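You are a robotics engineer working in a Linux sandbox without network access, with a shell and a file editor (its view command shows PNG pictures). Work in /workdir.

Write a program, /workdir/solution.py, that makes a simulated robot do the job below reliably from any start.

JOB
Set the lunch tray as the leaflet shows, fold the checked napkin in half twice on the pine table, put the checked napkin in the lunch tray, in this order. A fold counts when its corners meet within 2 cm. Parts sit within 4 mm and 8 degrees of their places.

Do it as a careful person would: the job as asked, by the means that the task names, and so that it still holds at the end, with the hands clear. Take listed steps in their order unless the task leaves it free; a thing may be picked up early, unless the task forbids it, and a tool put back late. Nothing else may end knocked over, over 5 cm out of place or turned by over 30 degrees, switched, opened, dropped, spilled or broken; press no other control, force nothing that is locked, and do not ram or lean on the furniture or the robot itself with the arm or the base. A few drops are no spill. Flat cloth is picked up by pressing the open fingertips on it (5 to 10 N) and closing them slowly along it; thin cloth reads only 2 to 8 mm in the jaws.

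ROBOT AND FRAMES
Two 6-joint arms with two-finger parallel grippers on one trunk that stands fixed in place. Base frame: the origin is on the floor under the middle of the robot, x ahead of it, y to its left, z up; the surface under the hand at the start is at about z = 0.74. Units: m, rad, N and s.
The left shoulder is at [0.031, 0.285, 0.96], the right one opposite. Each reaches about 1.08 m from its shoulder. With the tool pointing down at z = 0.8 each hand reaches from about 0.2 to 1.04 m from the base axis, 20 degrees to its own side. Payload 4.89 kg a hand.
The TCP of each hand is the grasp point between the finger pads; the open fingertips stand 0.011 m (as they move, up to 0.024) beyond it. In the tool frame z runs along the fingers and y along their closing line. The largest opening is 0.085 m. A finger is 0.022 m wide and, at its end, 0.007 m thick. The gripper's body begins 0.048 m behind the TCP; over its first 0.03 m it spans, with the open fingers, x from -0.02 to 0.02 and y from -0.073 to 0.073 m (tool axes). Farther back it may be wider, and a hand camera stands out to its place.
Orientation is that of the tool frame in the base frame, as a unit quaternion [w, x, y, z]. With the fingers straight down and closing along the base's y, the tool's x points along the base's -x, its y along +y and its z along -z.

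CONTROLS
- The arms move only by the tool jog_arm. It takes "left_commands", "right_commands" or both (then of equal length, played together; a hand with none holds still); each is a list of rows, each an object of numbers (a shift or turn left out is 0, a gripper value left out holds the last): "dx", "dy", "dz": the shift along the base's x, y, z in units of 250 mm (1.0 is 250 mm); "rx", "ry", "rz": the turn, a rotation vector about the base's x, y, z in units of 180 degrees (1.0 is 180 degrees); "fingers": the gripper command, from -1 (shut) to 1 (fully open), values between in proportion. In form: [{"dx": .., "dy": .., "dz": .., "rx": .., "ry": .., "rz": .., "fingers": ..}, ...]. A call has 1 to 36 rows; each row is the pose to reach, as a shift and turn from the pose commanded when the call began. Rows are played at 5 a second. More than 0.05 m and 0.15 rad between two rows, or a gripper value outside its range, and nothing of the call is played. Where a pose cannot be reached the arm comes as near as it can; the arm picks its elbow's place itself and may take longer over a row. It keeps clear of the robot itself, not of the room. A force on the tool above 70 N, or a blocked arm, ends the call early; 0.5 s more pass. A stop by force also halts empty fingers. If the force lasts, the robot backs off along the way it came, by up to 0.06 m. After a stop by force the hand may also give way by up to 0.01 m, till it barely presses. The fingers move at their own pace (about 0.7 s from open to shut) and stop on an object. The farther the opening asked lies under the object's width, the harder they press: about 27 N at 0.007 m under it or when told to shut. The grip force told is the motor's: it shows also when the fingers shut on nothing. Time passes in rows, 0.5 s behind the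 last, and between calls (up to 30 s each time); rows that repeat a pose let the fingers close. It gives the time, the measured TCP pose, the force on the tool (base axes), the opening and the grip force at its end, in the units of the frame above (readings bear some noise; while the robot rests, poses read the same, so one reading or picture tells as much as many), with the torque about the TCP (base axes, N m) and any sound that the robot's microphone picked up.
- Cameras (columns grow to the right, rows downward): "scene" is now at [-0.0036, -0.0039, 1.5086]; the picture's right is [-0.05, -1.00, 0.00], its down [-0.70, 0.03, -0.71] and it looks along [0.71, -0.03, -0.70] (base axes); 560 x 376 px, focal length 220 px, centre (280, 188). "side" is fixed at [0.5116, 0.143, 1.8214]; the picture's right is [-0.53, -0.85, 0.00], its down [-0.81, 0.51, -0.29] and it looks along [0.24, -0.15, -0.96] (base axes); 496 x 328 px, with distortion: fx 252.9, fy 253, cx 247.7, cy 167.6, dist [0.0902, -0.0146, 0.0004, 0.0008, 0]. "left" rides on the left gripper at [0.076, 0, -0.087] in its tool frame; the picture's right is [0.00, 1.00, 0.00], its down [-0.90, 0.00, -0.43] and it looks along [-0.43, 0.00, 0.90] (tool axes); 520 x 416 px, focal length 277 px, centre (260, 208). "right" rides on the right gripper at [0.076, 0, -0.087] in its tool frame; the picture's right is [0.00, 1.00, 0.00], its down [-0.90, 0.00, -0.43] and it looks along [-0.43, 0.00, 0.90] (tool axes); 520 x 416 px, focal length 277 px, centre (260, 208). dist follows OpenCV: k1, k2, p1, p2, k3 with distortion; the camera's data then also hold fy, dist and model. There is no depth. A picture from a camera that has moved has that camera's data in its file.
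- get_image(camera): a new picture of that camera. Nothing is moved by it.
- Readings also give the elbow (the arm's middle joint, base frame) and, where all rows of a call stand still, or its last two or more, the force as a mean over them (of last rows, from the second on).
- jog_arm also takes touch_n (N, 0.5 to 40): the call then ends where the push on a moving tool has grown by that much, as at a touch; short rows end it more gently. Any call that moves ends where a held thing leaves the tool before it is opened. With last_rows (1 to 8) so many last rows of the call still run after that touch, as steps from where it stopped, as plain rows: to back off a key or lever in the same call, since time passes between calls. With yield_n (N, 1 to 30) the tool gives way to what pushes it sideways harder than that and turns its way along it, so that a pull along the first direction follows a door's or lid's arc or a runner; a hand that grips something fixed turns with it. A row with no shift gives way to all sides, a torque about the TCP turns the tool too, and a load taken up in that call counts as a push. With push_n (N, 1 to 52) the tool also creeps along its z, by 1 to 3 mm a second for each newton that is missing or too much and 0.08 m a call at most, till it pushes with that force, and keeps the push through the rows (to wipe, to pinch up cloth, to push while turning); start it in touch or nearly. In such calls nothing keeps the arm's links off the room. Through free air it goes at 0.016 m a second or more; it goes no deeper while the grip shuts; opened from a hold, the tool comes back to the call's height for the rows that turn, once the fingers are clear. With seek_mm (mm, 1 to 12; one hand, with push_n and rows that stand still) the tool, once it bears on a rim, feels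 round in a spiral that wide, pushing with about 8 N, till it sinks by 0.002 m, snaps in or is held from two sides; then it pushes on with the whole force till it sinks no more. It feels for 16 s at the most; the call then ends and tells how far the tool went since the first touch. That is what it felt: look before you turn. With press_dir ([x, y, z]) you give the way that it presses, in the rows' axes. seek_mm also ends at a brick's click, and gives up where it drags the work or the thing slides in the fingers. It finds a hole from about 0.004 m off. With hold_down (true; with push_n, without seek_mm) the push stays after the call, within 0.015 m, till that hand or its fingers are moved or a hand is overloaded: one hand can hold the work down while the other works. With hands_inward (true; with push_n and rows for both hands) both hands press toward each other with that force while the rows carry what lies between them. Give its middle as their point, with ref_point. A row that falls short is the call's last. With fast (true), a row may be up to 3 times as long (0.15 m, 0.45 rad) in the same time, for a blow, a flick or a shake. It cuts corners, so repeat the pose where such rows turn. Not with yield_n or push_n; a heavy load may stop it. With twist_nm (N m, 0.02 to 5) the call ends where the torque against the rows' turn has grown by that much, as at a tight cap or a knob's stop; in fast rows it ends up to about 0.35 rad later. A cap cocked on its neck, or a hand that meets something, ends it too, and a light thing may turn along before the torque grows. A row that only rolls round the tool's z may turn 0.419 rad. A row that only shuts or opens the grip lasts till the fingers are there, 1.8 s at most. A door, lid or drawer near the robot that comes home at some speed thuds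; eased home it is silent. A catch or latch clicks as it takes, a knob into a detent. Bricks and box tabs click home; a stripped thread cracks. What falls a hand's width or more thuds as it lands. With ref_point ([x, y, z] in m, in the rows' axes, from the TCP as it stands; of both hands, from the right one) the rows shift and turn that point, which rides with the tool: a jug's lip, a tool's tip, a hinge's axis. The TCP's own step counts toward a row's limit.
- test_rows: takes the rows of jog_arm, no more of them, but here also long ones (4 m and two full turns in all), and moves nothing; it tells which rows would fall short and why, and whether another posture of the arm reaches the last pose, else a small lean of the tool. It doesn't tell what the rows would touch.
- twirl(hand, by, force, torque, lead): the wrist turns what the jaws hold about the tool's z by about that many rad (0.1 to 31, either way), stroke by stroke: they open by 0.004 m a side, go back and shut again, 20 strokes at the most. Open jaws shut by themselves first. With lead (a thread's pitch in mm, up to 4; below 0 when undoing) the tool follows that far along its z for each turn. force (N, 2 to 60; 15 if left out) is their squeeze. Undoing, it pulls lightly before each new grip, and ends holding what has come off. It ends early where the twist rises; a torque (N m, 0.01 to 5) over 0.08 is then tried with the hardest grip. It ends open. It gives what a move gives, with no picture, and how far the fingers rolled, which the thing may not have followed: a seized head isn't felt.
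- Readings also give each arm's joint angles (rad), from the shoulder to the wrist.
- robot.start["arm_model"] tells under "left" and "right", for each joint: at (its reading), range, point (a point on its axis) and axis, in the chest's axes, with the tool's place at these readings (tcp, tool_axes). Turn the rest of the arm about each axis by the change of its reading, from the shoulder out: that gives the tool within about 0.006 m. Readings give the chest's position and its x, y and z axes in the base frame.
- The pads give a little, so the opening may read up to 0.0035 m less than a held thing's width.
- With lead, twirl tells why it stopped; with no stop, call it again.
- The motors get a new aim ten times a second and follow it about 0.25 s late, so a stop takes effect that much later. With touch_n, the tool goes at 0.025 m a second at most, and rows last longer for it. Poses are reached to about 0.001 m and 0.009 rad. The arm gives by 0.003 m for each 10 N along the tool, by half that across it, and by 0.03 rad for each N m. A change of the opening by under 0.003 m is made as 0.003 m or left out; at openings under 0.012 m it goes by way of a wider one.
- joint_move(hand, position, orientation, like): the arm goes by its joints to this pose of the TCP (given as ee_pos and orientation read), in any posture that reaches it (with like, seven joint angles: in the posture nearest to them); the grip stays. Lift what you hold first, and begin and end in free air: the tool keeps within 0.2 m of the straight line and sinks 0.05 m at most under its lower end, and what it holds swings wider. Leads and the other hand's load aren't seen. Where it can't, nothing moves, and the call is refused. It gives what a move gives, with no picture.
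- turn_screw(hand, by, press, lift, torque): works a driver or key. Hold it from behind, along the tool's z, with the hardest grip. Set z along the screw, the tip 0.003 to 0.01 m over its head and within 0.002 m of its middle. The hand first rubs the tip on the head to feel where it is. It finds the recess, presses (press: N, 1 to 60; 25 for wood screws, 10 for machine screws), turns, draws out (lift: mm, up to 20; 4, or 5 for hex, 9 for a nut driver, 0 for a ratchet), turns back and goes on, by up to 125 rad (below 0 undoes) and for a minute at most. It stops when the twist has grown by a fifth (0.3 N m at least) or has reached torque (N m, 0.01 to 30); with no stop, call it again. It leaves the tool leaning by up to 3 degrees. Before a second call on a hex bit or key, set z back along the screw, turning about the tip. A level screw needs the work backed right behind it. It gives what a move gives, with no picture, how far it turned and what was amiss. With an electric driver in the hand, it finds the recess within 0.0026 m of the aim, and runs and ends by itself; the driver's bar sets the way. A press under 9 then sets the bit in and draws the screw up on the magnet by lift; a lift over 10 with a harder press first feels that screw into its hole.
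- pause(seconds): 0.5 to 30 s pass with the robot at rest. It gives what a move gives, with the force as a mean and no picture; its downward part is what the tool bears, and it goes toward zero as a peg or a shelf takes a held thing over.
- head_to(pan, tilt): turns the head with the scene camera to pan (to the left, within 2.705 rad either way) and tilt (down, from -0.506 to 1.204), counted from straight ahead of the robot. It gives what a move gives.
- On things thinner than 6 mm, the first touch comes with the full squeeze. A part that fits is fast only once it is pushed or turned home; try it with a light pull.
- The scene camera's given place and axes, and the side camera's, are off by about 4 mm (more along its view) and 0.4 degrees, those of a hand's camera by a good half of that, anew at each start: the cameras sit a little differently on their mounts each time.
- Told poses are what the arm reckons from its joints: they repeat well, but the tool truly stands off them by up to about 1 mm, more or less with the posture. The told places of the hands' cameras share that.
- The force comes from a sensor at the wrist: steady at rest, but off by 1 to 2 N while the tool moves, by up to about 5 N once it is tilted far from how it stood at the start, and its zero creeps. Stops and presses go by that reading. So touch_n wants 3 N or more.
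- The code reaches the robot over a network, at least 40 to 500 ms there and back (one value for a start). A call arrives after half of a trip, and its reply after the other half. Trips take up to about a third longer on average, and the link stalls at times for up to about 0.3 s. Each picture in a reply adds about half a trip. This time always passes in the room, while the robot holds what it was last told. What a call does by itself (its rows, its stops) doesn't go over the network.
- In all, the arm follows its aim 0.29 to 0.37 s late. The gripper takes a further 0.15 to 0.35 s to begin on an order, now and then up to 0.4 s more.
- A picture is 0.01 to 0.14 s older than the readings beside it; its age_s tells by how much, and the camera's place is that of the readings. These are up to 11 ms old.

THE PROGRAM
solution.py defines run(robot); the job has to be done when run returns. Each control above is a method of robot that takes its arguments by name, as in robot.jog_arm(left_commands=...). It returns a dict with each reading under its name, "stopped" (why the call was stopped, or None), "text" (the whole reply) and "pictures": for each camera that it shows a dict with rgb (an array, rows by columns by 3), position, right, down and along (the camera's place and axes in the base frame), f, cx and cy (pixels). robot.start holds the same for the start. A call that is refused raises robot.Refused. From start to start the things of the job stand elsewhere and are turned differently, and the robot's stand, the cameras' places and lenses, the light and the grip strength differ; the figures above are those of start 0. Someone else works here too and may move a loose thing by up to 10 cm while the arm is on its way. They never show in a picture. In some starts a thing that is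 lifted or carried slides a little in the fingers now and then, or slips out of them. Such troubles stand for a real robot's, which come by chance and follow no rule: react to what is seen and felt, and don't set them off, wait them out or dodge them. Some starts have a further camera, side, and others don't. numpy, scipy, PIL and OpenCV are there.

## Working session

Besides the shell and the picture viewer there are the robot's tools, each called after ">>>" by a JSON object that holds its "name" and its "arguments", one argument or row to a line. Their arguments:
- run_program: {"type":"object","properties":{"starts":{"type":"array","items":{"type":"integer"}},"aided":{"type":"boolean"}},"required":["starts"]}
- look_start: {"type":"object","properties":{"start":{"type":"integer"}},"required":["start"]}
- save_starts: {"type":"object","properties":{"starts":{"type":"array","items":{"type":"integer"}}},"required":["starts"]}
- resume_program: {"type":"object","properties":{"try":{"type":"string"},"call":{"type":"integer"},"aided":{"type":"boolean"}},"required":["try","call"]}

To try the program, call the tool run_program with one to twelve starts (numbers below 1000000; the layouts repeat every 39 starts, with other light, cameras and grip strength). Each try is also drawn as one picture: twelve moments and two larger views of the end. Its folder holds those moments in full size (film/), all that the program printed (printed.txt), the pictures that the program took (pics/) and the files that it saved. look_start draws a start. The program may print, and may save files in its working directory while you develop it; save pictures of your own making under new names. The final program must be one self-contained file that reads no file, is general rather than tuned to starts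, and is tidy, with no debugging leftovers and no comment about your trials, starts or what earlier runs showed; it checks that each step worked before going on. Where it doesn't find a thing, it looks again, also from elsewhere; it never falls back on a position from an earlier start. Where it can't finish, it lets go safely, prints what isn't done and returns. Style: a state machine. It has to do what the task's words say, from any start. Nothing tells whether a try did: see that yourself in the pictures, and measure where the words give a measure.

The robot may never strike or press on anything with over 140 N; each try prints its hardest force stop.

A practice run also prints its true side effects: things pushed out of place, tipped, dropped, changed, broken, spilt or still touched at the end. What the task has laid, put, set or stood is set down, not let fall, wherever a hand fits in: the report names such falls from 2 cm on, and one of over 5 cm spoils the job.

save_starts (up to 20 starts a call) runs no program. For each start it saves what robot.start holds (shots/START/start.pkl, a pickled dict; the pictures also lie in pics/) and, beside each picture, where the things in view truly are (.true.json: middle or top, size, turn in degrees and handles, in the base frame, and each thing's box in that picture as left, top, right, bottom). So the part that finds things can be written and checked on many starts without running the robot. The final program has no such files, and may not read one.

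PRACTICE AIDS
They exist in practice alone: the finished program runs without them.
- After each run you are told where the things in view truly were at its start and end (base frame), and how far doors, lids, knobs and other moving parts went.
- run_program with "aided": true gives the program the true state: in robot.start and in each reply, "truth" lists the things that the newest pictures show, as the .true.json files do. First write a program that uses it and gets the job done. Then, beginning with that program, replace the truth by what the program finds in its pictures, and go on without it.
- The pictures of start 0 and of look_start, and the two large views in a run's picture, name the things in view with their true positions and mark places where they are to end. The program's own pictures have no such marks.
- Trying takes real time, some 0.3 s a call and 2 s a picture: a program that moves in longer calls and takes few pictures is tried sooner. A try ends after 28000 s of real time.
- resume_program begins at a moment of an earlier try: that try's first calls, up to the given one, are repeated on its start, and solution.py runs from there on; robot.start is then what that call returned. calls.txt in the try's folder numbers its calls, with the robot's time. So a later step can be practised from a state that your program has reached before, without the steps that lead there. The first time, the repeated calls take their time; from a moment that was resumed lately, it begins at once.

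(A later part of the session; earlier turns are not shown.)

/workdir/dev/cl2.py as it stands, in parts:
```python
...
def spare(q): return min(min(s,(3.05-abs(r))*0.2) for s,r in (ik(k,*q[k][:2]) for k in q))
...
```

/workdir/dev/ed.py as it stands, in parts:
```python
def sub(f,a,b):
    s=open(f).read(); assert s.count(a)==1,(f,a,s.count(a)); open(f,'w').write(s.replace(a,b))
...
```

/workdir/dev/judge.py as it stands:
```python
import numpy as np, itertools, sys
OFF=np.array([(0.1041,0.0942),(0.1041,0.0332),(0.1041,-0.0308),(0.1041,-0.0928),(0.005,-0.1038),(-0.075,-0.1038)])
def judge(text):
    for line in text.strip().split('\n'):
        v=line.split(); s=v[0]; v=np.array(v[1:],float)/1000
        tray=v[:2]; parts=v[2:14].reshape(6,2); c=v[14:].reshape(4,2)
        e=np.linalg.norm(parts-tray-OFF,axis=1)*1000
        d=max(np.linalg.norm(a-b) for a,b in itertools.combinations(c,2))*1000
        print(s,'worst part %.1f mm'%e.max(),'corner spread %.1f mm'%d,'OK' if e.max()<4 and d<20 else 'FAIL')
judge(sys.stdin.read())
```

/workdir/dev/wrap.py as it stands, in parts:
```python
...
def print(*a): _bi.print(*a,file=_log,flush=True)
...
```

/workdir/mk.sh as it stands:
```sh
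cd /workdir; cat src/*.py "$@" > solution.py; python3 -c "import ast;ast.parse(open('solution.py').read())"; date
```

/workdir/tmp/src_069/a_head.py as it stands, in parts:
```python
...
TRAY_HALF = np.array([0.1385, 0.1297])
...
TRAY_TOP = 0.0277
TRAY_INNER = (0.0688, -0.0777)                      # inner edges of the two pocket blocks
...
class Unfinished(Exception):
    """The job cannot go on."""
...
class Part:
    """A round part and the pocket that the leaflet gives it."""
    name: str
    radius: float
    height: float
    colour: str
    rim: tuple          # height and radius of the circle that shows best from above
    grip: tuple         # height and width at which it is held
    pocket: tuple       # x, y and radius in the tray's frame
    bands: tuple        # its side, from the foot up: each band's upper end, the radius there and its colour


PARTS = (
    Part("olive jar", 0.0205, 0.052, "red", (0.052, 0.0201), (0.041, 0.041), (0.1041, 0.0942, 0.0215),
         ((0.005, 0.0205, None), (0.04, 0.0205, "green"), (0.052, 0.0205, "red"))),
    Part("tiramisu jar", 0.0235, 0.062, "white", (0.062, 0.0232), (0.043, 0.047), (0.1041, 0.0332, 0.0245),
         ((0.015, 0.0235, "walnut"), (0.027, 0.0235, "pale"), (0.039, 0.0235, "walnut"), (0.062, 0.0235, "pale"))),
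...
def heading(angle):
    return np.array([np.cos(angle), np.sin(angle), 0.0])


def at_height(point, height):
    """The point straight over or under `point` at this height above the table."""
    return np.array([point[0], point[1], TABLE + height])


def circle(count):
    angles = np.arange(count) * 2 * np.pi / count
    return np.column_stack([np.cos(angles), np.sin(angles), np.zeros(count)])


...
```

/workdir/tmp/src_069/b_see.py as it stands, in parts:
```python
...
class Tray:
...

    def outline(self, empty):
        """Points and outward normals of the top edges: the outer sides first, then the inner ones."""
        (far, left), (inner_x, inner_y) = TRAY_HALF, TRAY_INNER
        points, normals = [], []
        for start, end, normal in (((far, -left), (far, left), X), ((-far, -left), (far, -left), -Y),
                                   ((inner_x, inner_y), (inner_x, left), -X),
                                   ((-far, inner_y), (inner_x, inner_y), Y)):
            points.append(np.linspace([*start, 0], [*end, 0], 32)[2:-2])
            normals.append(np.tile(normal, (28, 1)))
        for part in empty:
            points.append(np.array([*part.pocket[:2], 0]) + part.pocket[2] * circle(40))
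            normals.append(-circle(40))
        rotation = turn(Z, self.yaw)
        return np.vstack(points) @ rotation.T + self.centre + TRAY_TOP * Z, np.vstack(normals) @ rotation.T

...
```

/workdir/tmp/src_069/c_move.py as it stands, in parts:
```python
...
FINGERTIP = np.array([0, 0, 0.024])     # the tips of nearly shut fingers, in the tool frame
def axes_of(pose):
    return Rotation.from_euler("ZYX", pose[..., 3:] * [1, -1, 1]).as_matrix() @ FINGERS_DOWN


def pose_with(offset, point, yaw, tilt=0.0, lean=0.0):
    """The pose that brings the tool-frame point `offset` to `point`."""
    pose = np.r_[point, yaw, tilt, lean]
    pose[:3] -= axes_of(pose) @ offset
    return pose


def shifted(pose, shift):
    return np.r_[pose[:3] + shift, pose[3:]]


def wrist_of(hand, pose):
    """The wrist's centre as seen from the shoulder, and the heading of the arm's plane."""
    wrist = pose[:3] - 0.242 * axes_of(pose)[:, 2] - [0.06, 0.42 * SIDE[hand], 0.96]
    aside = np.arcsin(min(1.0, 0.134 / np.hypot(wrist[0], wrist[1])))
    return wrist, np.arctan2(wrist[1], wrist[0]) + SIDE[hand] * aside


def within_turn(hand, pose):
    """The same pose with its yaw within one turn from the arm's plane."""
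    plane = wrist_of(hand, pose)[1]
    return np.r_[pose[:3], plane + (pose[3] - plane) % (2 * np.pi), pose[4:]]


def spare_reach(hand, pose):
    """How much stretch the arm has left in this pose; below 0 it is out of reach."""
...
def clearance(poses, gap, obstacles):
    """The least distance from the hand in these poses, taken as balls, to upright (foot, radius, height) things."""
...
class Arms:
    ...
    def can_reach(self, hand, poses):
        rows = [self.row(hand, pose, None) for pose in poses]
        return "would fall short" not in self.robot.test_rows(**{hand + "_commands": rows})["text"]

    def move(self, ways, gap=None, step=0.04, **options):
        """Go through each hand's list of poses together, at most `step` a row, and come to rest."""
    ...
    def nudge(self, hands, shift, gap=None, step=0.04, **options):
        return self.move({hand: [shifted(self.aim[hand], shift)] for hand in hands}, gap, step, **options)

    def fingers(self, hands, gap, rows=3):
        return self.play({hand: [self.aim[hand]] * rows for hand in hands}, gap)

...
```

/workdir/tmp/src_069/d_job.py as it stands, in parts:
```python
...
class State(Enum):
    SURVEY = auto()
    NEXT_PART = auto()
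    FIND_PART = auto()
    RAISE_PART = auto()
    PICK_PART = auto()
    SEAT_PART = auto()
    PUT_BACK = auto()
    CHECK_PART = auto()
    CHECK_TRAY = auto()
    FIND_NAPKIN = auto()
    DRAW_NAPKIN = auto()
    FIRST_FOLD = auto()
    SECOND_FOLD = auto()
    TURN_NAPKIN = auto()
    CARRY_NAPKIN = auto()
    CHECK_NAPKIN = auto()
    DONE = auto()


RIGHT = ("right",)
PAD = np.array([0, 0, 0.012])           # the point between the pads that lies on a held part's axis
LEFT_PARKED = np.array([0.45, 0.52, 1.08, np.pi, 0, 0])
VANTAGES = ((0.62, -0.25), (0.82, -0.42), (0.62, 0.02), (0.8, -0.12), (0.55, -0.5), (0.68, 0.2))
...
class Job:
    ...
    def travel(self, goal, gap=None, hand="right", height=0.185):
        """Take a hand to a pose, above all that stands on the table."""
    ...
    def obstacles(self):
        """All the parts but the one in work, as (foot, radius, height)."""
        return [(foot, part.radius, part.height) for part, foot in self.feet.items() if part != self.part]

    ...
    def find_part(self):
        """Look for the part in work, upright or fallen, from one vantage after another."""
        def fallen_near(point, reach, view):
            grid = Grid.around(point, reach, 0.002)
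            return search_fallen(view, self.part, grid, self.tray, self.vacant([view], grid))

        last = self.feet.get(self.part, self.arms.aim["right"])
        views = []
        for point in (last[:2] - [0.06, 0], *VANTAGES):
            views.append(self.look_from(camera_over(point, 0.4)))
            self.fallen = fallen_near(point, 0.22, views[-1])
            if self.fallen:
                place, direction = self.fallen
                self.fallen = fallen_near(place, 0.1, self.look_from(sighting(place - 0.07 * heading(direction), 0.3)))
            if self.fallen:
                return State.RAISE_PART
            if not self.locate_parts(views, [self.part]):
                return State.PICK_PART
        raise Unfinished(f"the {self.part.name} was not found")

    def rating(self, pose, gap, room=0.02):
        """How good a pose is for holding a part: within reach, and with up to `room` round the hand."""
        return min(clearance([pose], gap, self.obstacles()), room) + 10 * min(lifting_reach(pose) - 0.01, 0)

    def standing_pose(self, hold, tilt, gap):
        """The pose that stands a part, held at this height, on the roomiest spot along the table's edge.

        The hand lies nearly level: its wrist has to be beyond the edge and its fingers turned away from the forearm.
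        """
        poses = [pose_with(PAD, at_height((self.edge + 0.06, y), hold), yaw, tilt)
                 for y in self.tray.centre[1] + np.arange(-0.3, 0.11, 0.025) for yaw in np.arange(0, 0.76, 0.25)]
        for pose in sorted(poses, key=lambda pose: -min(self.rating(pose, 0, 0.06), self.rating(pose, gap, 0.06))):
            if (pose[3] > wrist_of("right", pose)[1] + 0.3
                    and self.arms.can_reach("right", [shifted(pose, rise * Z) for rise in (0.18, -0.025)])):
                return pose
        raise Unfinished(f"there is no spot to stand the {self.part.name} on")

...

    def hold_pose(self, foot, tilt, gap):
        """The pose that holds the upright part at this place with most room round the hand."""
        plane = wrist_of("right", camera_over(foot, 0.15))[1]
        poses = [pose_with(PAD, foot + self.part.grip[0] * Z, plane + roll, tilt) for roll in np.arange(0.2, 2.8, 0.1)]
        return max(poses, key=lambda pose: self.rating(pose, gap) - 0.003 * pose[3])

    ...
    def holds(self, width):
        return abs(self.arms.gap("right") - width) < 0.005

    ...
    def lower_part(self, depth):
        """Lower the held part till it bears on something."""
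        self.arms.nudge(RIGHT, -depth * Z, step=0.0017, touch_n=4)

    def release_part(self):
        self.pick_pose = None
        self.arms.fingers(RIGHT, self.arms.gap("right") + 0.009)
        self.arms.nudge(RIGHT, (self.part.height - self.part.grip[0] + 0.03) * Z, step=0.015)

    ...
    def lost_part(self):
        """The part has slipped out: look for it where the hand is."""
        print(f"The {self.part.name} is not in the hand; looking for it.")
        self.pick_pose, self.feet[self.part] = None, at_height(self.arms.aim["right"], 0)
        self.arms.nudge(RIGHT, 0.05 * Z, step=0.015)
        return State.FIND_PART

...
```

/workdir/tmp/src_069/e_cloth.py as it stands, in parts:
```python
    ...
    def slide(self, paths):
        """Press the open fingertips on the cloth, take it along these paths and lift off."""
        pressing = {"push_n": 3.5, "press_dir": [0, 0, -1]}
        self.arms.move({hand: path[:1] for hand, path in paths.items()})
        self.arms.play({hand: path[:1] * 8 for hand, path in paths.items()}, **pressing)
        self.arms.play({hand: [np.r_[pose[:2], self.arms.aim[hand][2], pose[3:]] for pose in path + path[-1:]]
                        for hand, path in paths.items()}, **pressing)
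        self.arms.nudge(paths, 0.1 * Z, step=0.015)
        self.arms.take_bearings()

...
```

View /workdir/runs/071_start3048/film.png

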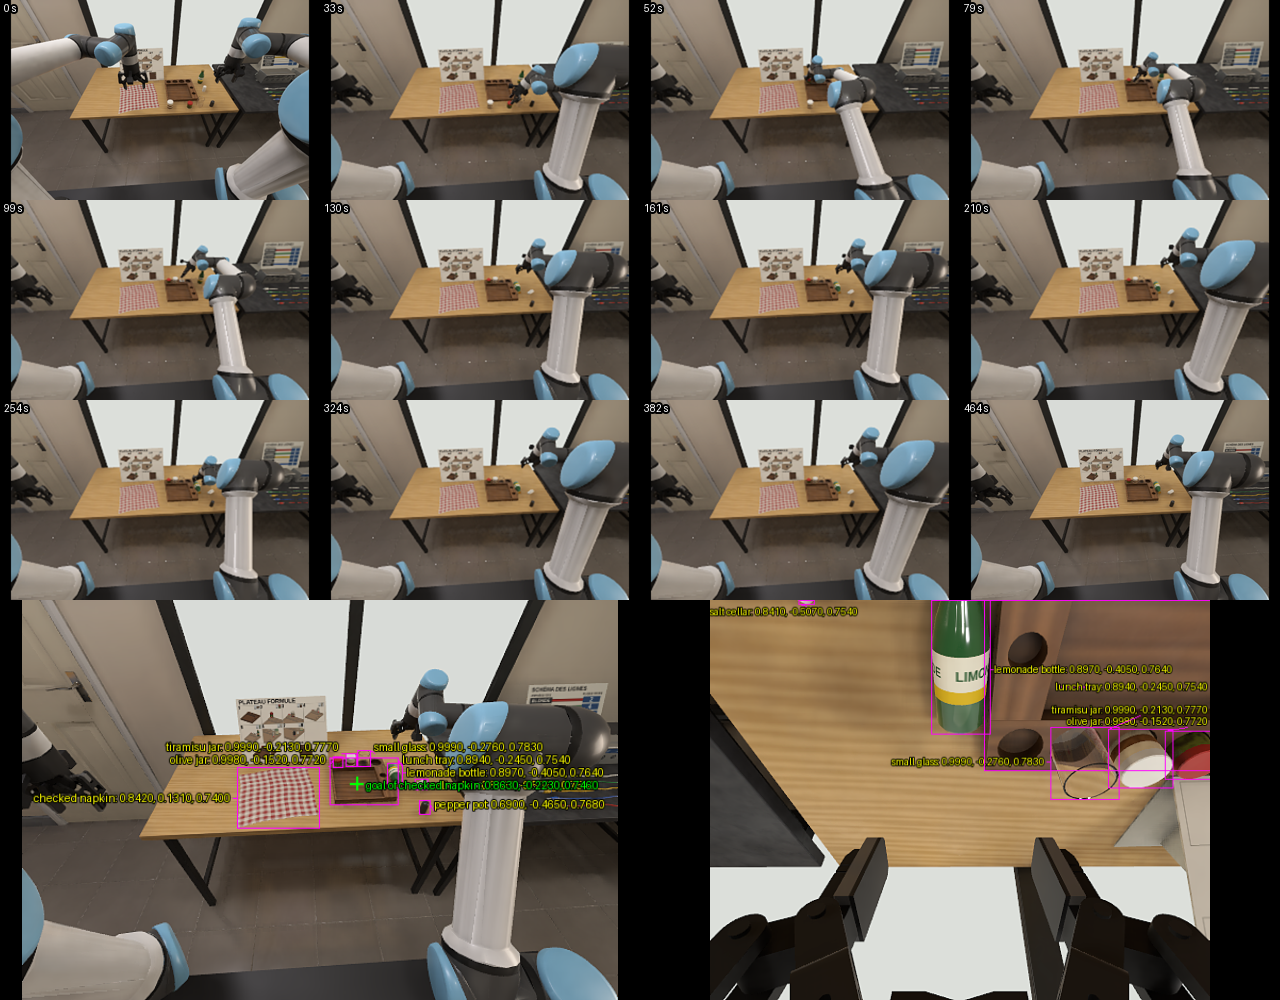

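```bash
cd /workdir && python3 dev/judge.py <<'E'
3043 744 -45 849 48 848 -12 849 -75 849 -138 749 -149 670 -149 628 -106 634 -104 639 -103 636 -96
3044 744 -95 850 -1 848 -62 849 -126 849 -190 750 -199 670 -199 624 -155 627 -153 631 -152 634 -146
3045 844 -145 949 -50 948 -111 948 -175 948 -236 850 -248 770 -249 729 -205 732 -204 733 -203 738 -200
3046 794 -45 898 49 899 -12 899 -76 898 -138 801 -149 719 -150 677 -106 682 -102 687 -102 685 -95
3047 894 -145 999 -51 999 -112 999 -175 998 -239 899 -249 819 -249 781 -204 785 -203 789 -202 791 -195
3049 844 -95 949 -2 948 -61 950 -127 948 -188 849 -198 770 -199 726 -154 728 -154 731 -154 736 -146
3050 844 -45 948 48 949 -11 949 -76 949 -138 850 -149 770 -149 726 -106 735 -105 738 -103 738 -97
3051 844 -145 949 -52 949 -113 949 -176 948 -238 850 -248 769 -249 724 -205 727 -203 731 -202 734 -197
3052 794 -195 899 -101 899 -162 899 -226 898 -288 799 -298 719 -299 673 -254 681 -252 682 -251 684 -247
3053 794 -145 898 -52 899 -112 899 -175 899 -237 799 -249 720 -249 678 -205 680 -205 681 -205 687 -197
3054 894 -95 999 0 998 -62 999 -125 999 -188 900 -199 819 -199 783 -156 788 -154 790 -155 790 -149
E
sed -n 55,120p runs/071_start3048/calls.txt | tr '\n' ';'; ls runs/071_start3048/pics | grep png | tr '\n' ' '; cat dev/wrap.py; cat dev/resume.py; cat dev/drop.py; cat dev/mont.py
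```

```text
3043 worst part 1.5 mm corner spread 12.8 mm OK
3044 worst part 2.4 mm corner spread 13.5 mm OK
3045 worst part 1.8 mm corner spread 10.3 mm OK
3046 worst part 2.0 mm corner spread 13.6 mm OK
3047 worst part 1.2 mm corner spread 13.5 mm OK
3049 worst part 2.2 mm corner spread 12.8 mm OK
3050 worst part 1.2 mm corner spread 15.0 mm OK
3051 worst part 1.5 mm corner spread 12.8 mm OK
3052 worst part 0.9 mm corner spread 13.0 mm OK
3053 worst part 1.2 mm corner spread 12.0 mm OK
3054 worst part 1.2 mm corner spread 9.9 mm OK
55 113.0 s get_image;56 116.1 s jog_arm;57 116.4 s get_image;58 118.5 s jog_arm;59 120.7 s jog_arm;60 122.5 s jog_arm;61 124.1 s jog_arm;62 124.3 s get_image;63 130.1 s jog_arm;64 130.3 s get_image;65 132.2 s test_rows;66 139.4 s jog_arm;67 142.1 s jog_arm;68 143.5 s jog_arm;69 145.3 s jog_arm;70 152.5 s jog_arm;71 152.7 s get_image;72 158.8 s jog_arm;73 158.9 s get_image;74 160.9 s test_rows;75 168.1 s jog_arm;76 170.8 s jog_arm;77 172.3 s jog_arm;78 174.1 s jog_arm;79 181.5 s jog_arm;80 181.7 s get_image;81 187.5 s jog_arm;82 187.7 s get_image;83 189.5 s test_rows;84 196.7 s jog_arm;85 199.4 s jog_arm;86 200.8 s jog_arm;87 202.7 s jog_arm;88 210.1 s jog_arm;89 210.3 s get_image;90 216.0 s jog_arm;91 216.2 s get_image;92 218.1 s test_rows;93 225.3 s jog_arm;94 228.0 s jog_arm;95 229.4 s jog_arm;96 231.2 s jog_arm;97 238.4 s jog_arm;98 238.7 s get_image;99 244.4 s jog_arm;100 244.6 s get_image;101 246.4 s test_rows;102 253.6 s jog_arm;103 256.4 s jog_arm;104 257.8 s jog_arm;105 259.6 s jog_arm;106 267.0 s jog_arm;107 267.2 s get_image;108 272.9 s jog_arm;109 273.1 s get_image;110 274.9 s test_rows;111 282.1 s jog_arm;112 284.8 s jog_arm;113 286.2 s jog_arm;114 288.0 s jog_arm;115 295.5 s jog_arm;116 295.7 s get_image;117 301.8 s jog_arm;118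 302.0 s get_image;119 304.0 s test_rows;120 311.2 s jog_arm;000_left.png 000_right.png 000_scene.png 000_side.png 004_right.png 006_right.png 009_right.png 011_right.png 014_right.png 017_right.png 019_right.png 023_right.png 026_right.png 032_right.png 035_right.png 037_right.png 041_right.png 044_right.png 050_right.png 053_right.png 055_right.png 059_right.png 062_right.png 068_right.png 071_right.png 073_right.png 079_right.png 082_right.png 091_right.png 093_right.png 103_right.png 105_right.png 114_right.png 116_right.png 125_right.png 127_right.png 136_right.png 138_right.png 146_right.png 149_right.png 157_right.png 159_right.png 167_right.png 169_right.png 178_right.png 180_right.png 188_right.png 190_right.png 198_right.png 200_right.png 

# ---- development logging
import json as _json, traceback as _tb, builtins as _bi
np.set_printoptions(precision=4,suppress=True,linewidth=200)
_log=open('log.txt','w')
def print(*a): _bi.print(*a,file=_log,flush=True)
_SH=[]; TRUTH={}; TUNE={}
class _Robot:
    def __init__(s,r): s.r=r; s.start=r.start; s.Refused=r.Refused; s.last=r.start; s.n=0; s.note(r.start)
    def note(s,rep):
        for t in rep.get('truth') or []: TRUTH[t['name']+('_top' if 'top' in t else '')]=t
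    def jog_arm(s,**k):
        rep=s.last=s.r.jog_arm(**k); s.n+=1
        snd=[l for l in rep['text'].split('\n') if 'sound' in l or 'heard' in l]
        print('  #%d t%.0f'%(s.n,rep['t']),*['%s%d %s F%s g%.4f'%(h[0],len(k[h+'_commands']),rep[h+'_ee_pos'],rep[h+'_wrist_force'],rep[h+'_finger_gap']) for h in HANDS if h+'_commands' in k],{a:b for a,b in k.items() if 'comm' not in a} or '',('STOP '+rep['stopped'][:90]) if rep['stopped'] else '',*snd); s.note(rep); _nap()
        return rep
    def get_image(s,camera):
        rep=s.r.get_image(camera=camera); s.n+=1; s.note(rep)
        _SH.append(dict(tag=_ST[0],cam=camera,truth=rep.get('truth'),pos=s.last['right_ee_pos'],quat=s.last['right_orientation'],gap=s.last['right_finger_gap'],n=s.n)); _json.dump(_SH,open('shots.json','w'))
        print('  #%d picture'%s.n,camera); _nap(); return rep
    def __getattr__(s,n):
        def f(**k): s.n+=1; return getattr(s.r,n)(**k)
        return f
_ST=['']; _LN=[None]
def _nap(tag='      nap',force=False):
    if not ('NAPKIN' in _ST[0] or 'FOLD' in _ST[0]) or 'checked napkin' not in TRUTH: return
    C=np.array(TRUTH['checked napkin']['own_corners']); e=TRUTH['pine table_top']['top'][0]-0.36
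    if not force and _LN[0] is not None and np.abs(C-_LN[0]).max()<0.0015: return
    _LN[0]=C
    print(tag,' '.join('(%d %d %d)'%tuple(np.round(1000*(c-[e,0,0.74]))) for c in C),'spread %.0f'%(1000*max(np.linalg.norm(p-q) for p in C for q in C)))
import pickle as _pk, base64 as _b64
_KEPT=[]; _RESUME=None
def _plain(v):
    if isinstance(v,(Tray,Sheet)): return ('OBJ',type(v).__name__,v.__dict__)
    if isinstance(v,Part): return ('PART',v.name)
    if isinstance(v,dict): return {_plain(k):_plain(x) for k,x in v.items()}
    if isinstance(v,list): return [_plain(x) for x in v]
    return v
def _unplain(v):
    if isinstance(v,tuple) and v and isinstance(v[0],str):
        if v[0]=='OBJ': o=object.__new__(globals()[v[1]]); o.__dict__.update(v[2]); return o
        if v[0]=='PART': return next(p for p in PARTS if p.name==v[1])
    if isinstance(v,dict): return {_unplain(k):_unplain(x) for k,x in v.items()}
    if isinstance(v,list): return [_unplain(x) for x in v]
    return v
def _keep(job,n):
    _KEPT.append(dict(n=job.robot.n,state=n,aim=job.arms.aim.copy(),truth=dict(TRUTH),tune=dict(TUNE),job={k:_plain(v) for k,v in job.__dict__.items() if k not in ('robot','arms','visits')}))
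    _pk.dump(_KEPT,open('kept.pkl','wb'))
_survey=Job.survey
def _resumed(self):
    if not _RESUME: return _survey(self)
    k=_pk.loads(_b64.b64decode(_RESUME)); self.__dict__.update(_unplain(k['job'])); self.arms.aim=k['aim']; self.robot.n=k['n']
    for a,b in k['truth'].items(): TRUTH.setdefault(a,b)
    for a,b in k['tune'].items(): TUNE.setdefault(a,b)
    return State[k['state']]
Job.survey=_resumed
def _state(n,f):
    def g(self):
        _ST[0]=n+' '+(self.part.name if self.part else ''); print('STATE',_ST[0]); _keep(self,n); r=f(self); _nap('RESULT '+n,True); return r
    return g
for _s in State:
    if hasattr(Job,_s.name.lower()): setattr(Job,_s.name.lower(),_state(_s.name,getattr(Job,_s.name.lower())))
def _short(v):
    if isinstance(v,Tray): return 'Tray(%s %.4f)'%(v.centre[:2],v.yaw)
    if isinstance(v,Sheet): return 'Sheet(%s L%.4f W%.4f yaw%.3f fill%.2f)'%((v.corners[:,:2]*1000).round().astype(int).tolist(),v.length,v.width,v.yaw,v.filled)
    if isinstance(v,(tuple,list)): return ' '.join(map(_short,v))
    if isinstance(v,(float,np.floating)): return '%.4f'%v
    return getattr(v,'name',None) or str(v).replace('\n','')
def _spy(f):
    def g(*a,**k):
        r=f(*a,**k); print('   ',f.__name__,_short(r)); return r
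    return g
for _n in ('measure_part','search_part','calibrate','search_tray','search_fallen','near_edge','far_end'):
    if _n in globals(): globals()[_n]=_spy(globals()[_n])
Tray.fitted=_spy(Tray.fitted); Job.held_foot=_spy(Job.held_foot); Sheet.still_there=_spy(Sheet.still_there); Job.in_pocket=_spy(Job.in_pocket)
_play=Arms.play
def _play2(self,paths,*a,**k):
    r=_play(self,paths,*a,**k)
    if not r and not self.reading['stopped']: print('   SHORT',*[(h,self.measured(h)-p[-1]) for h,p in paths.items()],[l for l in self.reading['text'].split('\n') if len(l)>70])
    return r
Arms.play=_play2
_sn=Job.sight_napkin
def _sn2(self,*a):
    r=_sn(self,*a); print('    sheet',_short(self.sheet),self.sheet.folds()); return r
Job.sight_napkin=_sn2
_run=run; VARIANTS={}; IDS={}
def run(robot):
    TUNE.update(VARIANTS.get(IDS.get(tuple(robot.start['left_ee_pos'])),{})); print('TUNE',TUNE)
    try: _run(_Robot(robot))
    except Exception: print('CRASH',_tb.format_exc())
    print('END')
import sys,pickle,base64
K=[k for k in pickle.load(open(sys.argv[1]+'/kept.pkl','rb')) if k['state']==sys.argv[2]][int(sys.argv[3]) if len(sys.argv)>3 else -1]
open('tmp/resume.py','w').write('_RESUME=%r\n'%base64.b64encode(pickle.dumps(K)))
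print('call',K['n'])

# ---- development: let each part go somewhere along its way, to see how it lands
import random as _rnd
_DROPPED=set()
def _drop_seat(self):
    part=self.part
    if part.name in _DROPPED or not TUNE.get('drop',True): return _seat0(self)
    _DROPPED.add(part.name)
    _rnd.seed(int(1e4*self.robot.start['left_ee_pos'][0])*10+PARTS.index(part))
    got={}
    mv=self.arms.move
    def grab(ways,gap=None,step=0.04,**o):
        got['way']=ways['right']; return True
    self.arms.move=grab; self.carry(shifted(self.seat_pose,-0.055*heading(self.seat_pose[3]))); self.arms.move=mv
    path=[self.arms.aim['right']]
    for g in got['way']:
        a=path[-1]; n=int(max(np.linalg.norm((g-a)[:3])/0.025,np.abs(g-a)[3:].sum()/0.14)+0.999)
        path+=list(np.linspace(a,g,n+1)[1:])
    path=path[1:]
    loc=np.array([self.tray.local(p[:3]+axes_of(p)@PAD) for p in path]); out=(np.abs(loc)-TRAY_HALF).max(axis=1)
    k=int(np.argmax(out<0))
    if k==0: return _seat0(self)
    # the exact crossing, give or take
    t=np.clip((out[k-1]-_rnd.uniform(*TUNE.get('off',(0.003,0.012) if PARTS.index(part)>1 else (-0.012,0.01))))/(out[k-1]-out[k]),-1,1.5)
    path=path[:k]+[path[k-1]+t*(path[k]-path[k-1])]
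    self.arms.play({'right':path+[path[-1]]})
    self.arms.fingers(RIGHT,part.grip[1]+0.008)
    self.arms.fingers(RIGHT,0.0,rows=1) if False else None
    print('DROPPED',part.name,self.tray.local(self.arms.aim['right']))
    r=self.lost_part()
    if TUNE.get('gather',False):
        last=self.feet[part]
        for point,h in ((last[:2]-[0.06,0],0.4),(last[:2]-[0.04,0],0.3)):
            self.look_from(camera_over(point,h))
        t=TRUTH[part.name]; print('LANDED',part.name,t['centre'],t['tilt'],t['yaw'],self.tray.local(np.array(t['centre'])))
        if True:
            self.seated.append(part); self.feet[part]=at_height(t['centre'],0)-0.0*Z; self.tray_checked=True
            return State.NEXT_PART
    self.look(); t=TRUTH[part.name]; print('LANDED',part.name,t['centre'],t['tilt'],t['yaw'],self.tray.local(np.array(t['centre'])))
    return r
_seat0=Job.seat_part; Job.seat_part=_drop_seat
def _end(self): return State.DONE
Job.find_napkin=_end
import sys
from PIL import Image
def mont(files,out,cols=3,scale=1.0,crop=None):
    ims=[Image.open(f).convert('RGB') for f in files]
    if crop: ims=[i.crop(crop) for i in ims]
    w=int(max(i.size[0] for i in ims)*scale); h=int(max(i.size[1] for i in ims)*scale)
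    W=Image.new('RGB',(w*min(cols,len(ims)),h*((len(ims)+cols-1)//cols)))
    for k,i in enumerate(ims):
        W.paste(i.resize((int(i.size[0]*scale),int(i.size[1]*scale)),Image.BICUBIC),((k%cols)*w,(k//cols)*h))
    W.save(out)
if __name__=='__main__':
    mont(sys.argv[4:],sys.argv[1],int(sys.argv[2]),float(sys.argv[3]))
```

```bash
cd /workdir && P=runs/071_start3048/pics && python3 dev/mont.py tmp/m3048.png 3 0.8 $P/059_right.png $P/062_right.png $P/068_right.png $P/071_right.png $P/073_right.png $P/079_right.png $P/082_right.png $P/091_right.png $P/200_right.png; ls $P | grep -c png; ls $P | head -12; cat runs/071_start3048/calls.txt | sed -n 44,70p | tr '\n' ';'
```

```text
50
000_left.json
000_left.png
000_right.json
000_right.png
000_scene.json
000_scene.png
000_side.json
000_side.png
004_right.json
004_right.png
006_right.json
006_right.png
44 92.2 s jog_arm;45 96.5 s jog_arm;46 96.8 s get_image;47 98.7 s jog_arm;48 98.9 s get_image;49 100.4 s jog_arm;50 105.7 s jog_arm;51 107.5 s jog_arm;52 109.3 s jog_arm;53 109.5 s get_image;54 112.8 s jog_arm;55 113.0 s get_image;56 116.1 s jog_arm;57 116.4 s get_image;58 118.5 s jog_arm;59 120.7 s jog_arm;60 122.5 s jog_arm;61 124.1 s jog_arm;62 124.3 s get_image;63 130.1 s jog_arm;64 130.3 s get_image;65 132.2 s test_rows;66 139.4 s jog_arm;67 142.1 s jog_arm;68 143.5 s jog_arm;69 145.3 s jog_arm;70 152.5 s jog_arm;
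```

View /workdir/tmp/m3048.png

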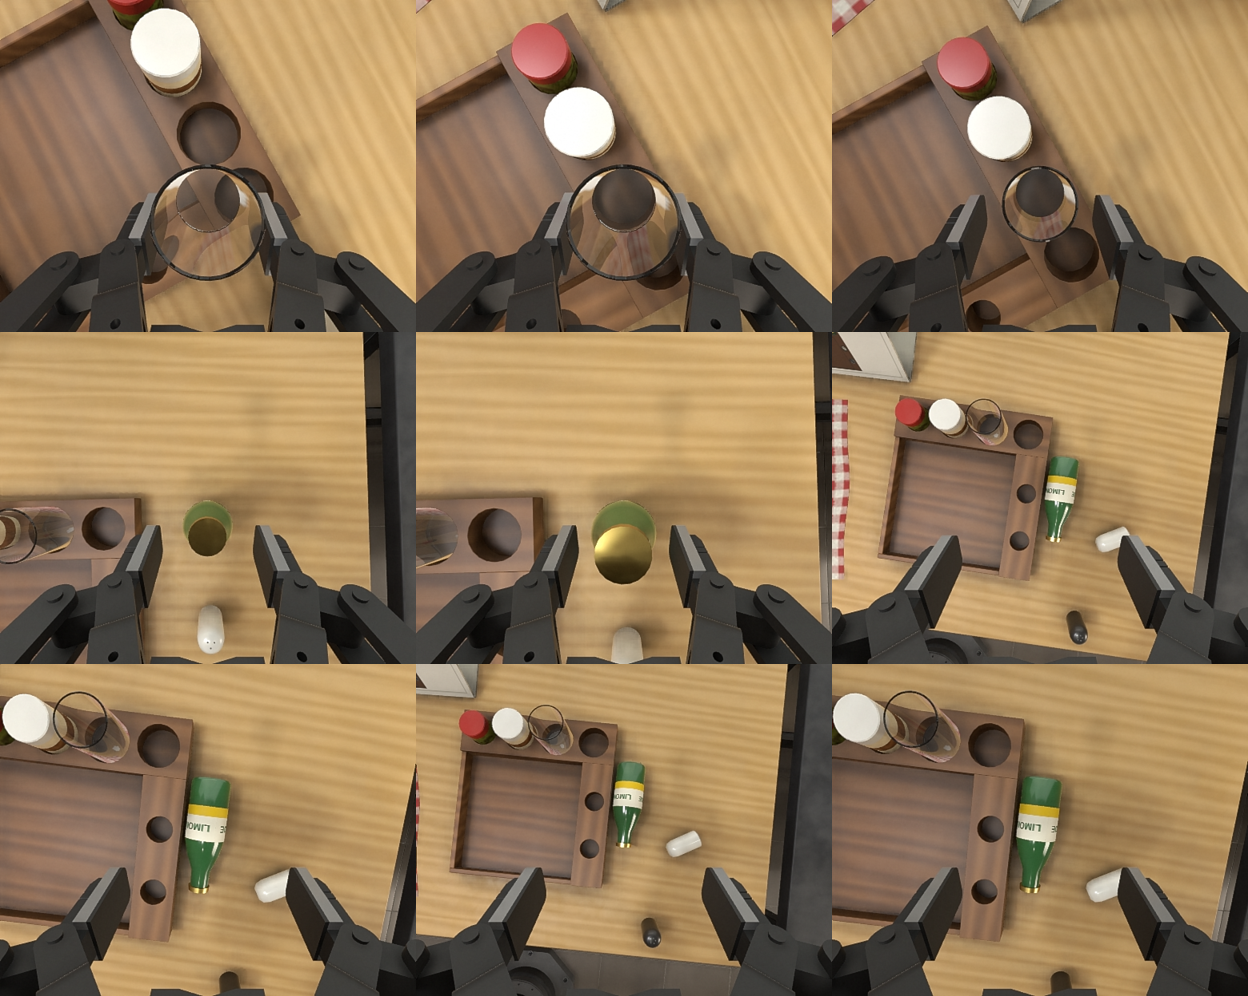

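```bash
cd /workdir && cat dev/ed.py && python3 - <<'E'
import sys; sys.path.insert(0,'dev')
from ed import *
sub(B, '''    def outline(self, empty):
''', '''    def posts(self):
        """The walls and the edges of the blocks as rows of upright (foot, radius, height) things."""
        (far, left), (inner_x, inner_y) = TRAY_HALF - 0.004, np.add(TRAY_INNER, (0.004, -0.004))
        corners = [(inner_x, left), (inner_x, inner_y), (-far, inner_y), (-far, left),
                   (far, left), (far, -left), (-far, -left), (-far, inner_y)]
        return [(self.point(local), 0.004, TRAY_TOP)
                for ends in zip(corners, corners[1:]) for local in np.linspace(*ends, 24)]

    def outline(self, empty):
''')
sub(A, '''    bands: tuple        # its side, from the foot up: each band's upper end, the radius there and its colour
''', '''    bands: tuple        # its side, from the foot up: each band's upper end, the radius there and its colour

    @property
    def waist(self):
        """How far from its foot it is taken when it has fallen over."""
        return min(self.height / 2, 0.05)
''')
sub(D, '''    RAISE_PART = auto()
''', '''    SHIFT_PART = auto()
    RAISE_PART = auto()
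''')
sub(D, '''LEFT_PARKED =''', '''RAISING_TILT = -0.42                    # the tilt of the hand that takes a fallen part
LEFT_PARKED =''')
sub(D, '''            if self.fallen:
                return State.RAISE_PART
''', '''            if self.fallen:
                print(f"The {self.part.name} has fallen over.")
                raised, slid = (self.visits[state, self.part] for state in (State.RAISE_PART, State.SHIFT_PART))
                roomy = self.raising_grasp(self.fallen[0])[1] > 0
                return State.SHIFT_PART if raised - slid > (0 if roomy else -2) else State.RAISE_PART
''')
s=open(D).read()
a=s.index('    def standing_pose'); b=s.index('    def hold_pose')
s=s[:a]+'''    def raising_grasp(self, place):
        """The pose that takes the fallen part across its side, if it lay here, and the room and reach to spare."""
        part, direction = self.part, self.fallen[1]
        point = place + (part.waist - part.height / 2) * heading(direction) + max(part.radius, 0.019) * Z
        grasps = [within_turn("right", pose_with(PAD, point, direction + skew, RAISING_TILT))
                  for skew in (0, 0.06, -0.06, 0.12, -0.12)]
        grasp = max(grasps, key=lambda pose: min(spare_reach("right", pose), 0.004))
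        room = clearance([grasp], 2 * part.radius + 0.02, self.obstacles() + self.tray.posts())
        return grasp, min(room, spare_reach("right", grasp))

    def shift_part(self):
        """Straddle the top of the fallen part with the fingertips and slide it to where it can be gripped."""
        part, (place, direction) = self.part, self.fallen
        axis = place + np.linspace(-0.5, 0.5, 7)[:, None] * (part.height - part.radius) * heading(direction)

        def merit(shift):
            swept = np.vstack(np.linspace(axis, axis + shift, 7)[1:])
            passage = min(np.linalg.norm((swept - foot)[:, :2], axis=1).min() - radius - part.radius
                          for foot, radius, _ in self.obstacles() + self.tray.posts())
            room = min(self.raising_grasp(place + shift)[1], swept[-7:, 0].min() - self.edge - 0.04, 0.012)
            return room + 3 * min(passage, 0) - 0.03 * np.linalg.norm(shift)

        shift = max((length * way for length in (0.02, 0.04, 0.06, 0.09, 0.12) for way in circle(16)), key=merit)
        top = place + (part.waist - part.height / 2) * heading(direction) + (2 * part.radius + 0.008) * Z
        poses = [within_turn("right", pose_with(FINGERTIP, top, direction + side, tilt, lean))
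                 for side in (0, np.pi) for tilt in np.linspace(-0.6, 0.6, 7) for lean in np.linspace(-0.3, 0.3, 5)]
        start = max(poses, key=lambda pose: self.rating(pose, part.radius, 0.01) - np.abs(pose[4:]) @ [0.004, 0.012])
        self.travel(shifted(start, 0.04 * Z), part.radius)
        self.slide({"right": list(np.linspace(start, shifted(start, shift), int(np.linalg.norm(shift) / 0.005) + 2))})
        self.feet[part] = place + shift
        return State.FIND_PART

    def standing_pose(self, gap):
        """The pose that stands the fallen part on the roomiest spot along the table's edge.

        The hand lies nearly level: its wrist has to be beyond the edge and its fingers turned away from the forearm.
        """
        poses = [pose_with(PAD, at_height((self.edge + 0.06, y), self.part.waist), yaw, RAISING_TILT + np.pi / 2)
                 for y in self.tray.centre[1] + np.arange(-0.3, 0.11, 0.025) for yaw in np.arange(0, 0.76, 0.25)]
        for pose in sorted(poses, key=lambda pose: -min(self.rating(pose, 0, 0.06), self.rating(pose, gap, 0.06))):
            if (pose[3] > wrist_of("right", pose)[1] + 0.3
                    and self.arms.can_reach("right", [shifted(pose, rise * Z) for rise in (0.18, -0.025)])):
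                return pose
        raise Unfinished(f"there is no spot to stand the {self.part.name} on")

    def raise_part(self):
        """Grip the fallen part across its side, turn it upright and stand it on the table."""
        width = 2 * self.part.radius
        grasp, stand = self.raising_grasp(self.fallen[0])[0], self.standing_pose(width + 0.02)
        self.travel(shifted(grasp, 0.05 * Z), width + 0.02)
        if self.arms.move({"right": [grasp]}, step=0.008, touch_n=6):
            self.arms.fingers(RIGHT, 0.0)
        if self.holds(width):
            self.travel(shifted(stand, 0.015 * Z), height=0.21)
        if not self.holds(width):
            self.arms.fingers(RIGHT, width + 0.02)
            return self.lost_part()
        self.lower_part(0.028)
        self.release_part()
        self.feet[self.part] = at_height(stand[:3] + axes_of(stand) @ PAD, 0)
        return State.PICK_PART

'''+s[b:]
open(D,'w').write(s)
sub(C, '"""Press the open fingertips on the cloth, take it along these paths and lift off."""', '"""Press the open fingertips on what lies under them, take it along these paths and lift off."""')
E
sh mk.sh dev/wrap.py; awk 'length>120{print FILENAME": "FNR": "length}' src/*.py
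```

```text
def sub(f,a,b):
    s=open(f).read(); assert s.count(a)==1,(f,a,s.count(a)); open(f,'w').write(s.replace(a,b))
A='src/a_head.py'; B='src/b_see.py'; M='src/c_move.py'; D='src/d_job.py'; C='src/e_cloth.py'; F='src/f_run.py'
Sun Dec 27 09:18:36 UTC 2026
```

>>> {"name": "resume_program", "arguments": {
  "try": "071_start3048",
  "call": 61,
  "aided": true
}}

```text
start 3048: the program ran to its end; ended at 581 s after 139 calls; force stops 0; side effects: none; picture: runs/072_start3048/film.png
truly, at the start (base frame, m): olive jar middle [0.689, -0.285, 0.766], turned -69.0 degrees; tiramisu jar middle [0.698, -0.13, 0.771], turned -162.0 degrees; small glass middle [0.704, -0.372, 0.777], turned -97.0 degrees; lemonade bottle middle [1.003, -0.46, 0.809], turned 180.0 degrees; salt cellar middle [0.878, -0.46, 0.768], turned 176.0 degrees; pepper pot middle [0.69, -0.465, 0.768], turned -78.0 degrees; checked napkin middle [0.842, 0.131, 0.74], its own corners [[0.653, 0.272, 0.741], [0.701, -0.047, 0.741], [1.021, -0.005, 0.741], [0.972, 0.315, 0.741]], 100% lying open; pine table top [0.992, -0.02, 0.74], turned -90.0 degrees; lunch tray top [0.863, -0.223, 0.746], turned -90.0 degrees
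truly, at the end (base frame, m): olive jar middle [0.998, -0.152, 0.772], turned -133.0 degrees; tiramisu jar middle [0.999, -0.213, 0.777], turned -124.0 degrees; small glass middle [0.999, -0.276, 0.783], turned -36.0 degrees; lemonade bottle middle [0.897, -0.405, 0.764], turned -90.0 degrees; salt cellar middle [0.841, -0.507, 0.754], turned -138.0 degrees; pepper pot middle [0.69, -0.465, 0.768], turned -78.0 degrees; checked napkin middle [0.842, 0.131, 0.74], its own corners [[0.653, 0.272, 0.741], [0.701, -0.047, 0.741], [1.021, -0.005, 0.741], [0.972, 0.315, 0.741]], 100% lying open; pine table top [0.992, -0.02, 0.74], turned -90.0 degrees; lunch tray top [0.863, -0.223, 0.746], turned -90.0 degrees; lunch tray middle [0.894, -0.245, 0.754], turned -90.0 degrees
```

```bash
cd /workdir && ls runs/072_start3048; grep -n "STATE\|Stopped\|CRASH" runs/072_start3048/log.txt | head -40; awk '/STATE FIND_PART/{c++} c>=1 && c<=2' runs/072_start3048/log.txt | cut -c1-220 | head -70
```

```text
calls.txt
film
film.png
kept.pkl
log.txt
pics
printed.txt
shots.json
solution.py
2:STATE SURVEY 
63:STATE NEXT_PART 
64:STATE PICK_PART olive jar
68:STATE NEXT_PART olive jar
69:STATE PICK_PART tiramisu jar
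73:STATE NEXT_PART tiramisu jar
74:STATE PICK_PART small glass
78:STATE NEXT_PART small glass
79:STATE FIND_PART lemonade bottle
87:STATE SHIFT_PART lemonade bottle
93:STATE FIND_PART lemonade bottle
101:STATE SHIFT_PART lemonade bottle
107:STATE FIND_PART lemonade bottle
115:STATE RAISE_PART lemonade bottle
121:STATE FIND_PART lemonade bottle
129:STATE SHIFT_PART lemonade bottle
135:STATE FIND_PART lemonade bottle
143:STATE RAISE_PART lemonade bottle
149:STATE FIND_PART lemonade bottle
157:STATE SHIFT_PART lemonade bottle
163:STATE FIND_PART lemonade bottle
171:STATE RAISE_PART lemonade bottle
177:STATE FIND_PART lemonade bottle
185:STATE SHIFT_PART lemonade bottle
191:STATE FIND_PART lemonade bottle
199:STATE RAISE_PART lemonade bottle
205:STATE FIND_PART lemonade bottle
213:STATE SHIFT_PART lemonade bottle
219:STATE FIND_PART lemonade bottle
227:STATE RAISE_PART lemonade bottle
233:STATE FIND_PART lemonade bottle
241:STATE SHIFT_PART lemonade bottle
247:Stopped: the step FIND_PART keeps failing.  Not done: stand the lemonade bottle in its pocket; stand the salt cellar in its pocket; stand the pepper pot in its pocket; fold the napkin twice; put the napkin in the tray.
STATE FIND_PART lemonade bottle
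  #30 t226 r10 [0.9066, -0.2888, 1.0283] F[0.1, 0.4, 0.7] g0.0851  
  #31 picture right
    search_fallen [ 0.898  -0.4008  0.74  ] 3.1416
  #32 t232 r5 [0.8876, -0.4068, 0.9316] F[-0.4, -0.8, 0.6] g0.0851  
  #33 picture right
    search_fallen [ 0.898  -0.4068  0.74  ] 3.1416
The lemonade bottle has fallen over.
STATE SHIFT_PART lemonade bottle
  #34 t241 r28 [0.9172, -0.4071, 0.8593] F[-1.3, -0.7, 1.1] g0.0240  
  #35 t242 r2 [0.9168, -0.407, 0.8191] F[-0.1, -0.4, 1.1] g0.0240  
  #36 t245 r8 [0.9168, -0.4071, 0.8138] F[0.7, 0.4, 0.9] g0.0240 {'push_n': 3.5, 'press_dir': [0, 0, -1]} 
  #37 t248 r11 [0.9013, -0.444, 0.8075] F[0.2, 0.2, 0.5] g0.0240 {'push_n': 3.5, 'press_dir': [0, 0, -1]} 
  #38 t250 r8 [0.9016, -0.4439, 0.9069] F[-0.4, -0.4, 0.6] g0.0240  
STATE FIND_PART lemonade bottle
  #39 t257 r28 [0.7922, -0.4444, 1.0288] F[-1.0, -0.2, 0.7] g0.0851  
  #40 picture right
    search_fallen [ 0.9006 -0.4058  0.74  ] 3.1416
  #41 t263 r5 [0.89, -0.4109, 0.9325] F[-0.5, -0.1, 1.0] g0.0851  
  #42 picture right
    search_fallen [ 0.8986 -0.4078  0.74  ] 3.1416
The lemonade bottle has fallen over.
STATE SHIFT_PART lemonade bottle
  #43 t272 r28 [0.9181, -0.4073, 0.8601] F[0.1, -1.0, 0.8] g0.0240  
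  #44 t273 r2 [0.9179, -0.4079, 0.8201] F[-1.0, -0.7, 0.8] g0.0240  
  #45 t276 r8 [0.9178, -0.4079, 0.8155] F[0.0, -0.8, 0.5] g0.0240 {'push_n': 3.5, 'press_dir': [0, 0, -1]} 
  #46 t278 r11 [0.9027, -0.4448, 0.8094] F[-0.5, -0.2, 0.3] g0.0240 {'push_n': 3.5, 'press_dir': [0, 0, -1]} 
  #47 t281 r8 [0.9024, -0.4444, 0.9084] F[-0.7, -0.4, -0.1] g0.0240  
```

```bash
cd /workdir && python3 - <<'E'
import sys; sys.path.insert(0,'dev')
from ed import *
sub(D, '''        self.travel(shifted(start, 0.04 * Z), part.radius)
        self.slide({"right": list(np.linspace(start, shifted(start, shift), int(np.linalg.norm(shift) / 0.005) + 2))})
''', '''        self.travel(shifted(start, 0.025 * Z), part.radius)
        self.arms.nudge(RIGHT, -0.045 * Z, step=0.0025, touch_n=4)
        start = self.arms.aim["right"]
        self.slide({"right": list(np.linspace(start, shifted(start, shift), int(np.linalg.norm(shift) / 0.005) + 2))})
''')
E
sh mk.sh dev/wrap.py
```

```text
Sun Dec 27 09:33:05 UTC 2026
```

>>> {"name": "resume_program", "arguments": {
  "try": "071_start3048",
  "call": 61,
  "aided": true
}}

```text
start 3048: the program ran to its end; ended at 657 s after 186 calls; force stops 0; side effects: none; picture: runs/073_start3048/film.png
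truly, at the start (base frame, m): olive jar middle [0.689, -0.285, 0.766], turned -69.0 degrees; tiramisu jar middle [0.698, -0.13, 0.771], turned -162.0 degrees; small glass middle [0.704, -0.372, 0.777], turned -97.0 degrees; lemonade bottle middle [1.003, -0.46, 0.809], turned 180.0 degrees; salt cellar middle [0.878, -0.46, 0.768], turned 176.0 degrees; pepper pot middle [0.69, -0.465, 0.768], turned -78.0 degrees; checked napkin middle [0.842, 0.131, 0.74], its own corners [[0.653, 0.272, 0.741], [0.701, -0.047, 0.741], [1.021, -0.005, 0.741], [0.972, 0.315, 0.741]], 100% lying open; pine table top [0.992, -0.02, 0.74], turned -90.0 degrees; lunch tray top [0.863, -0.223, 0.746], turned -90.0 degrees
truly, at the end (base frame, m): olive jar middle [0.998, -0.152, 0.772], turned -133.0 degrees; tiramisu jar middle [0.999, -0.213, 0.777], turned -124.0 degrees; small glass middle [0.999, -0.276, 0.783], turned -36.0 degrees; lemonade bottle middle [0.998, -0.337, 0.815], turned 25.0 degrees; salt cellar middle [0.9, -0.349, 0.774], turned 27.0 degrees; pepper pot middle [0.819, -0.349, 0.774], turned -65.0 degrees; checked napkin middle [0.857, -0.222, 0.749], its own corners [[0.775, -0.305, 0.748], [0.784, -0.304, 0.749], [0.787, -0.301, 0.75], [0.787, -0.298, 0.747]], 27% lying open; pine table top [0.992, -0.02, 0.74], turned -90.0 degrees; lunch tray top [0.863, -0.223, 0.746], turned -90.0 degrees; lunch tray middle [0.894, -0.245, 0.754], turned -90.0 degrees
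```

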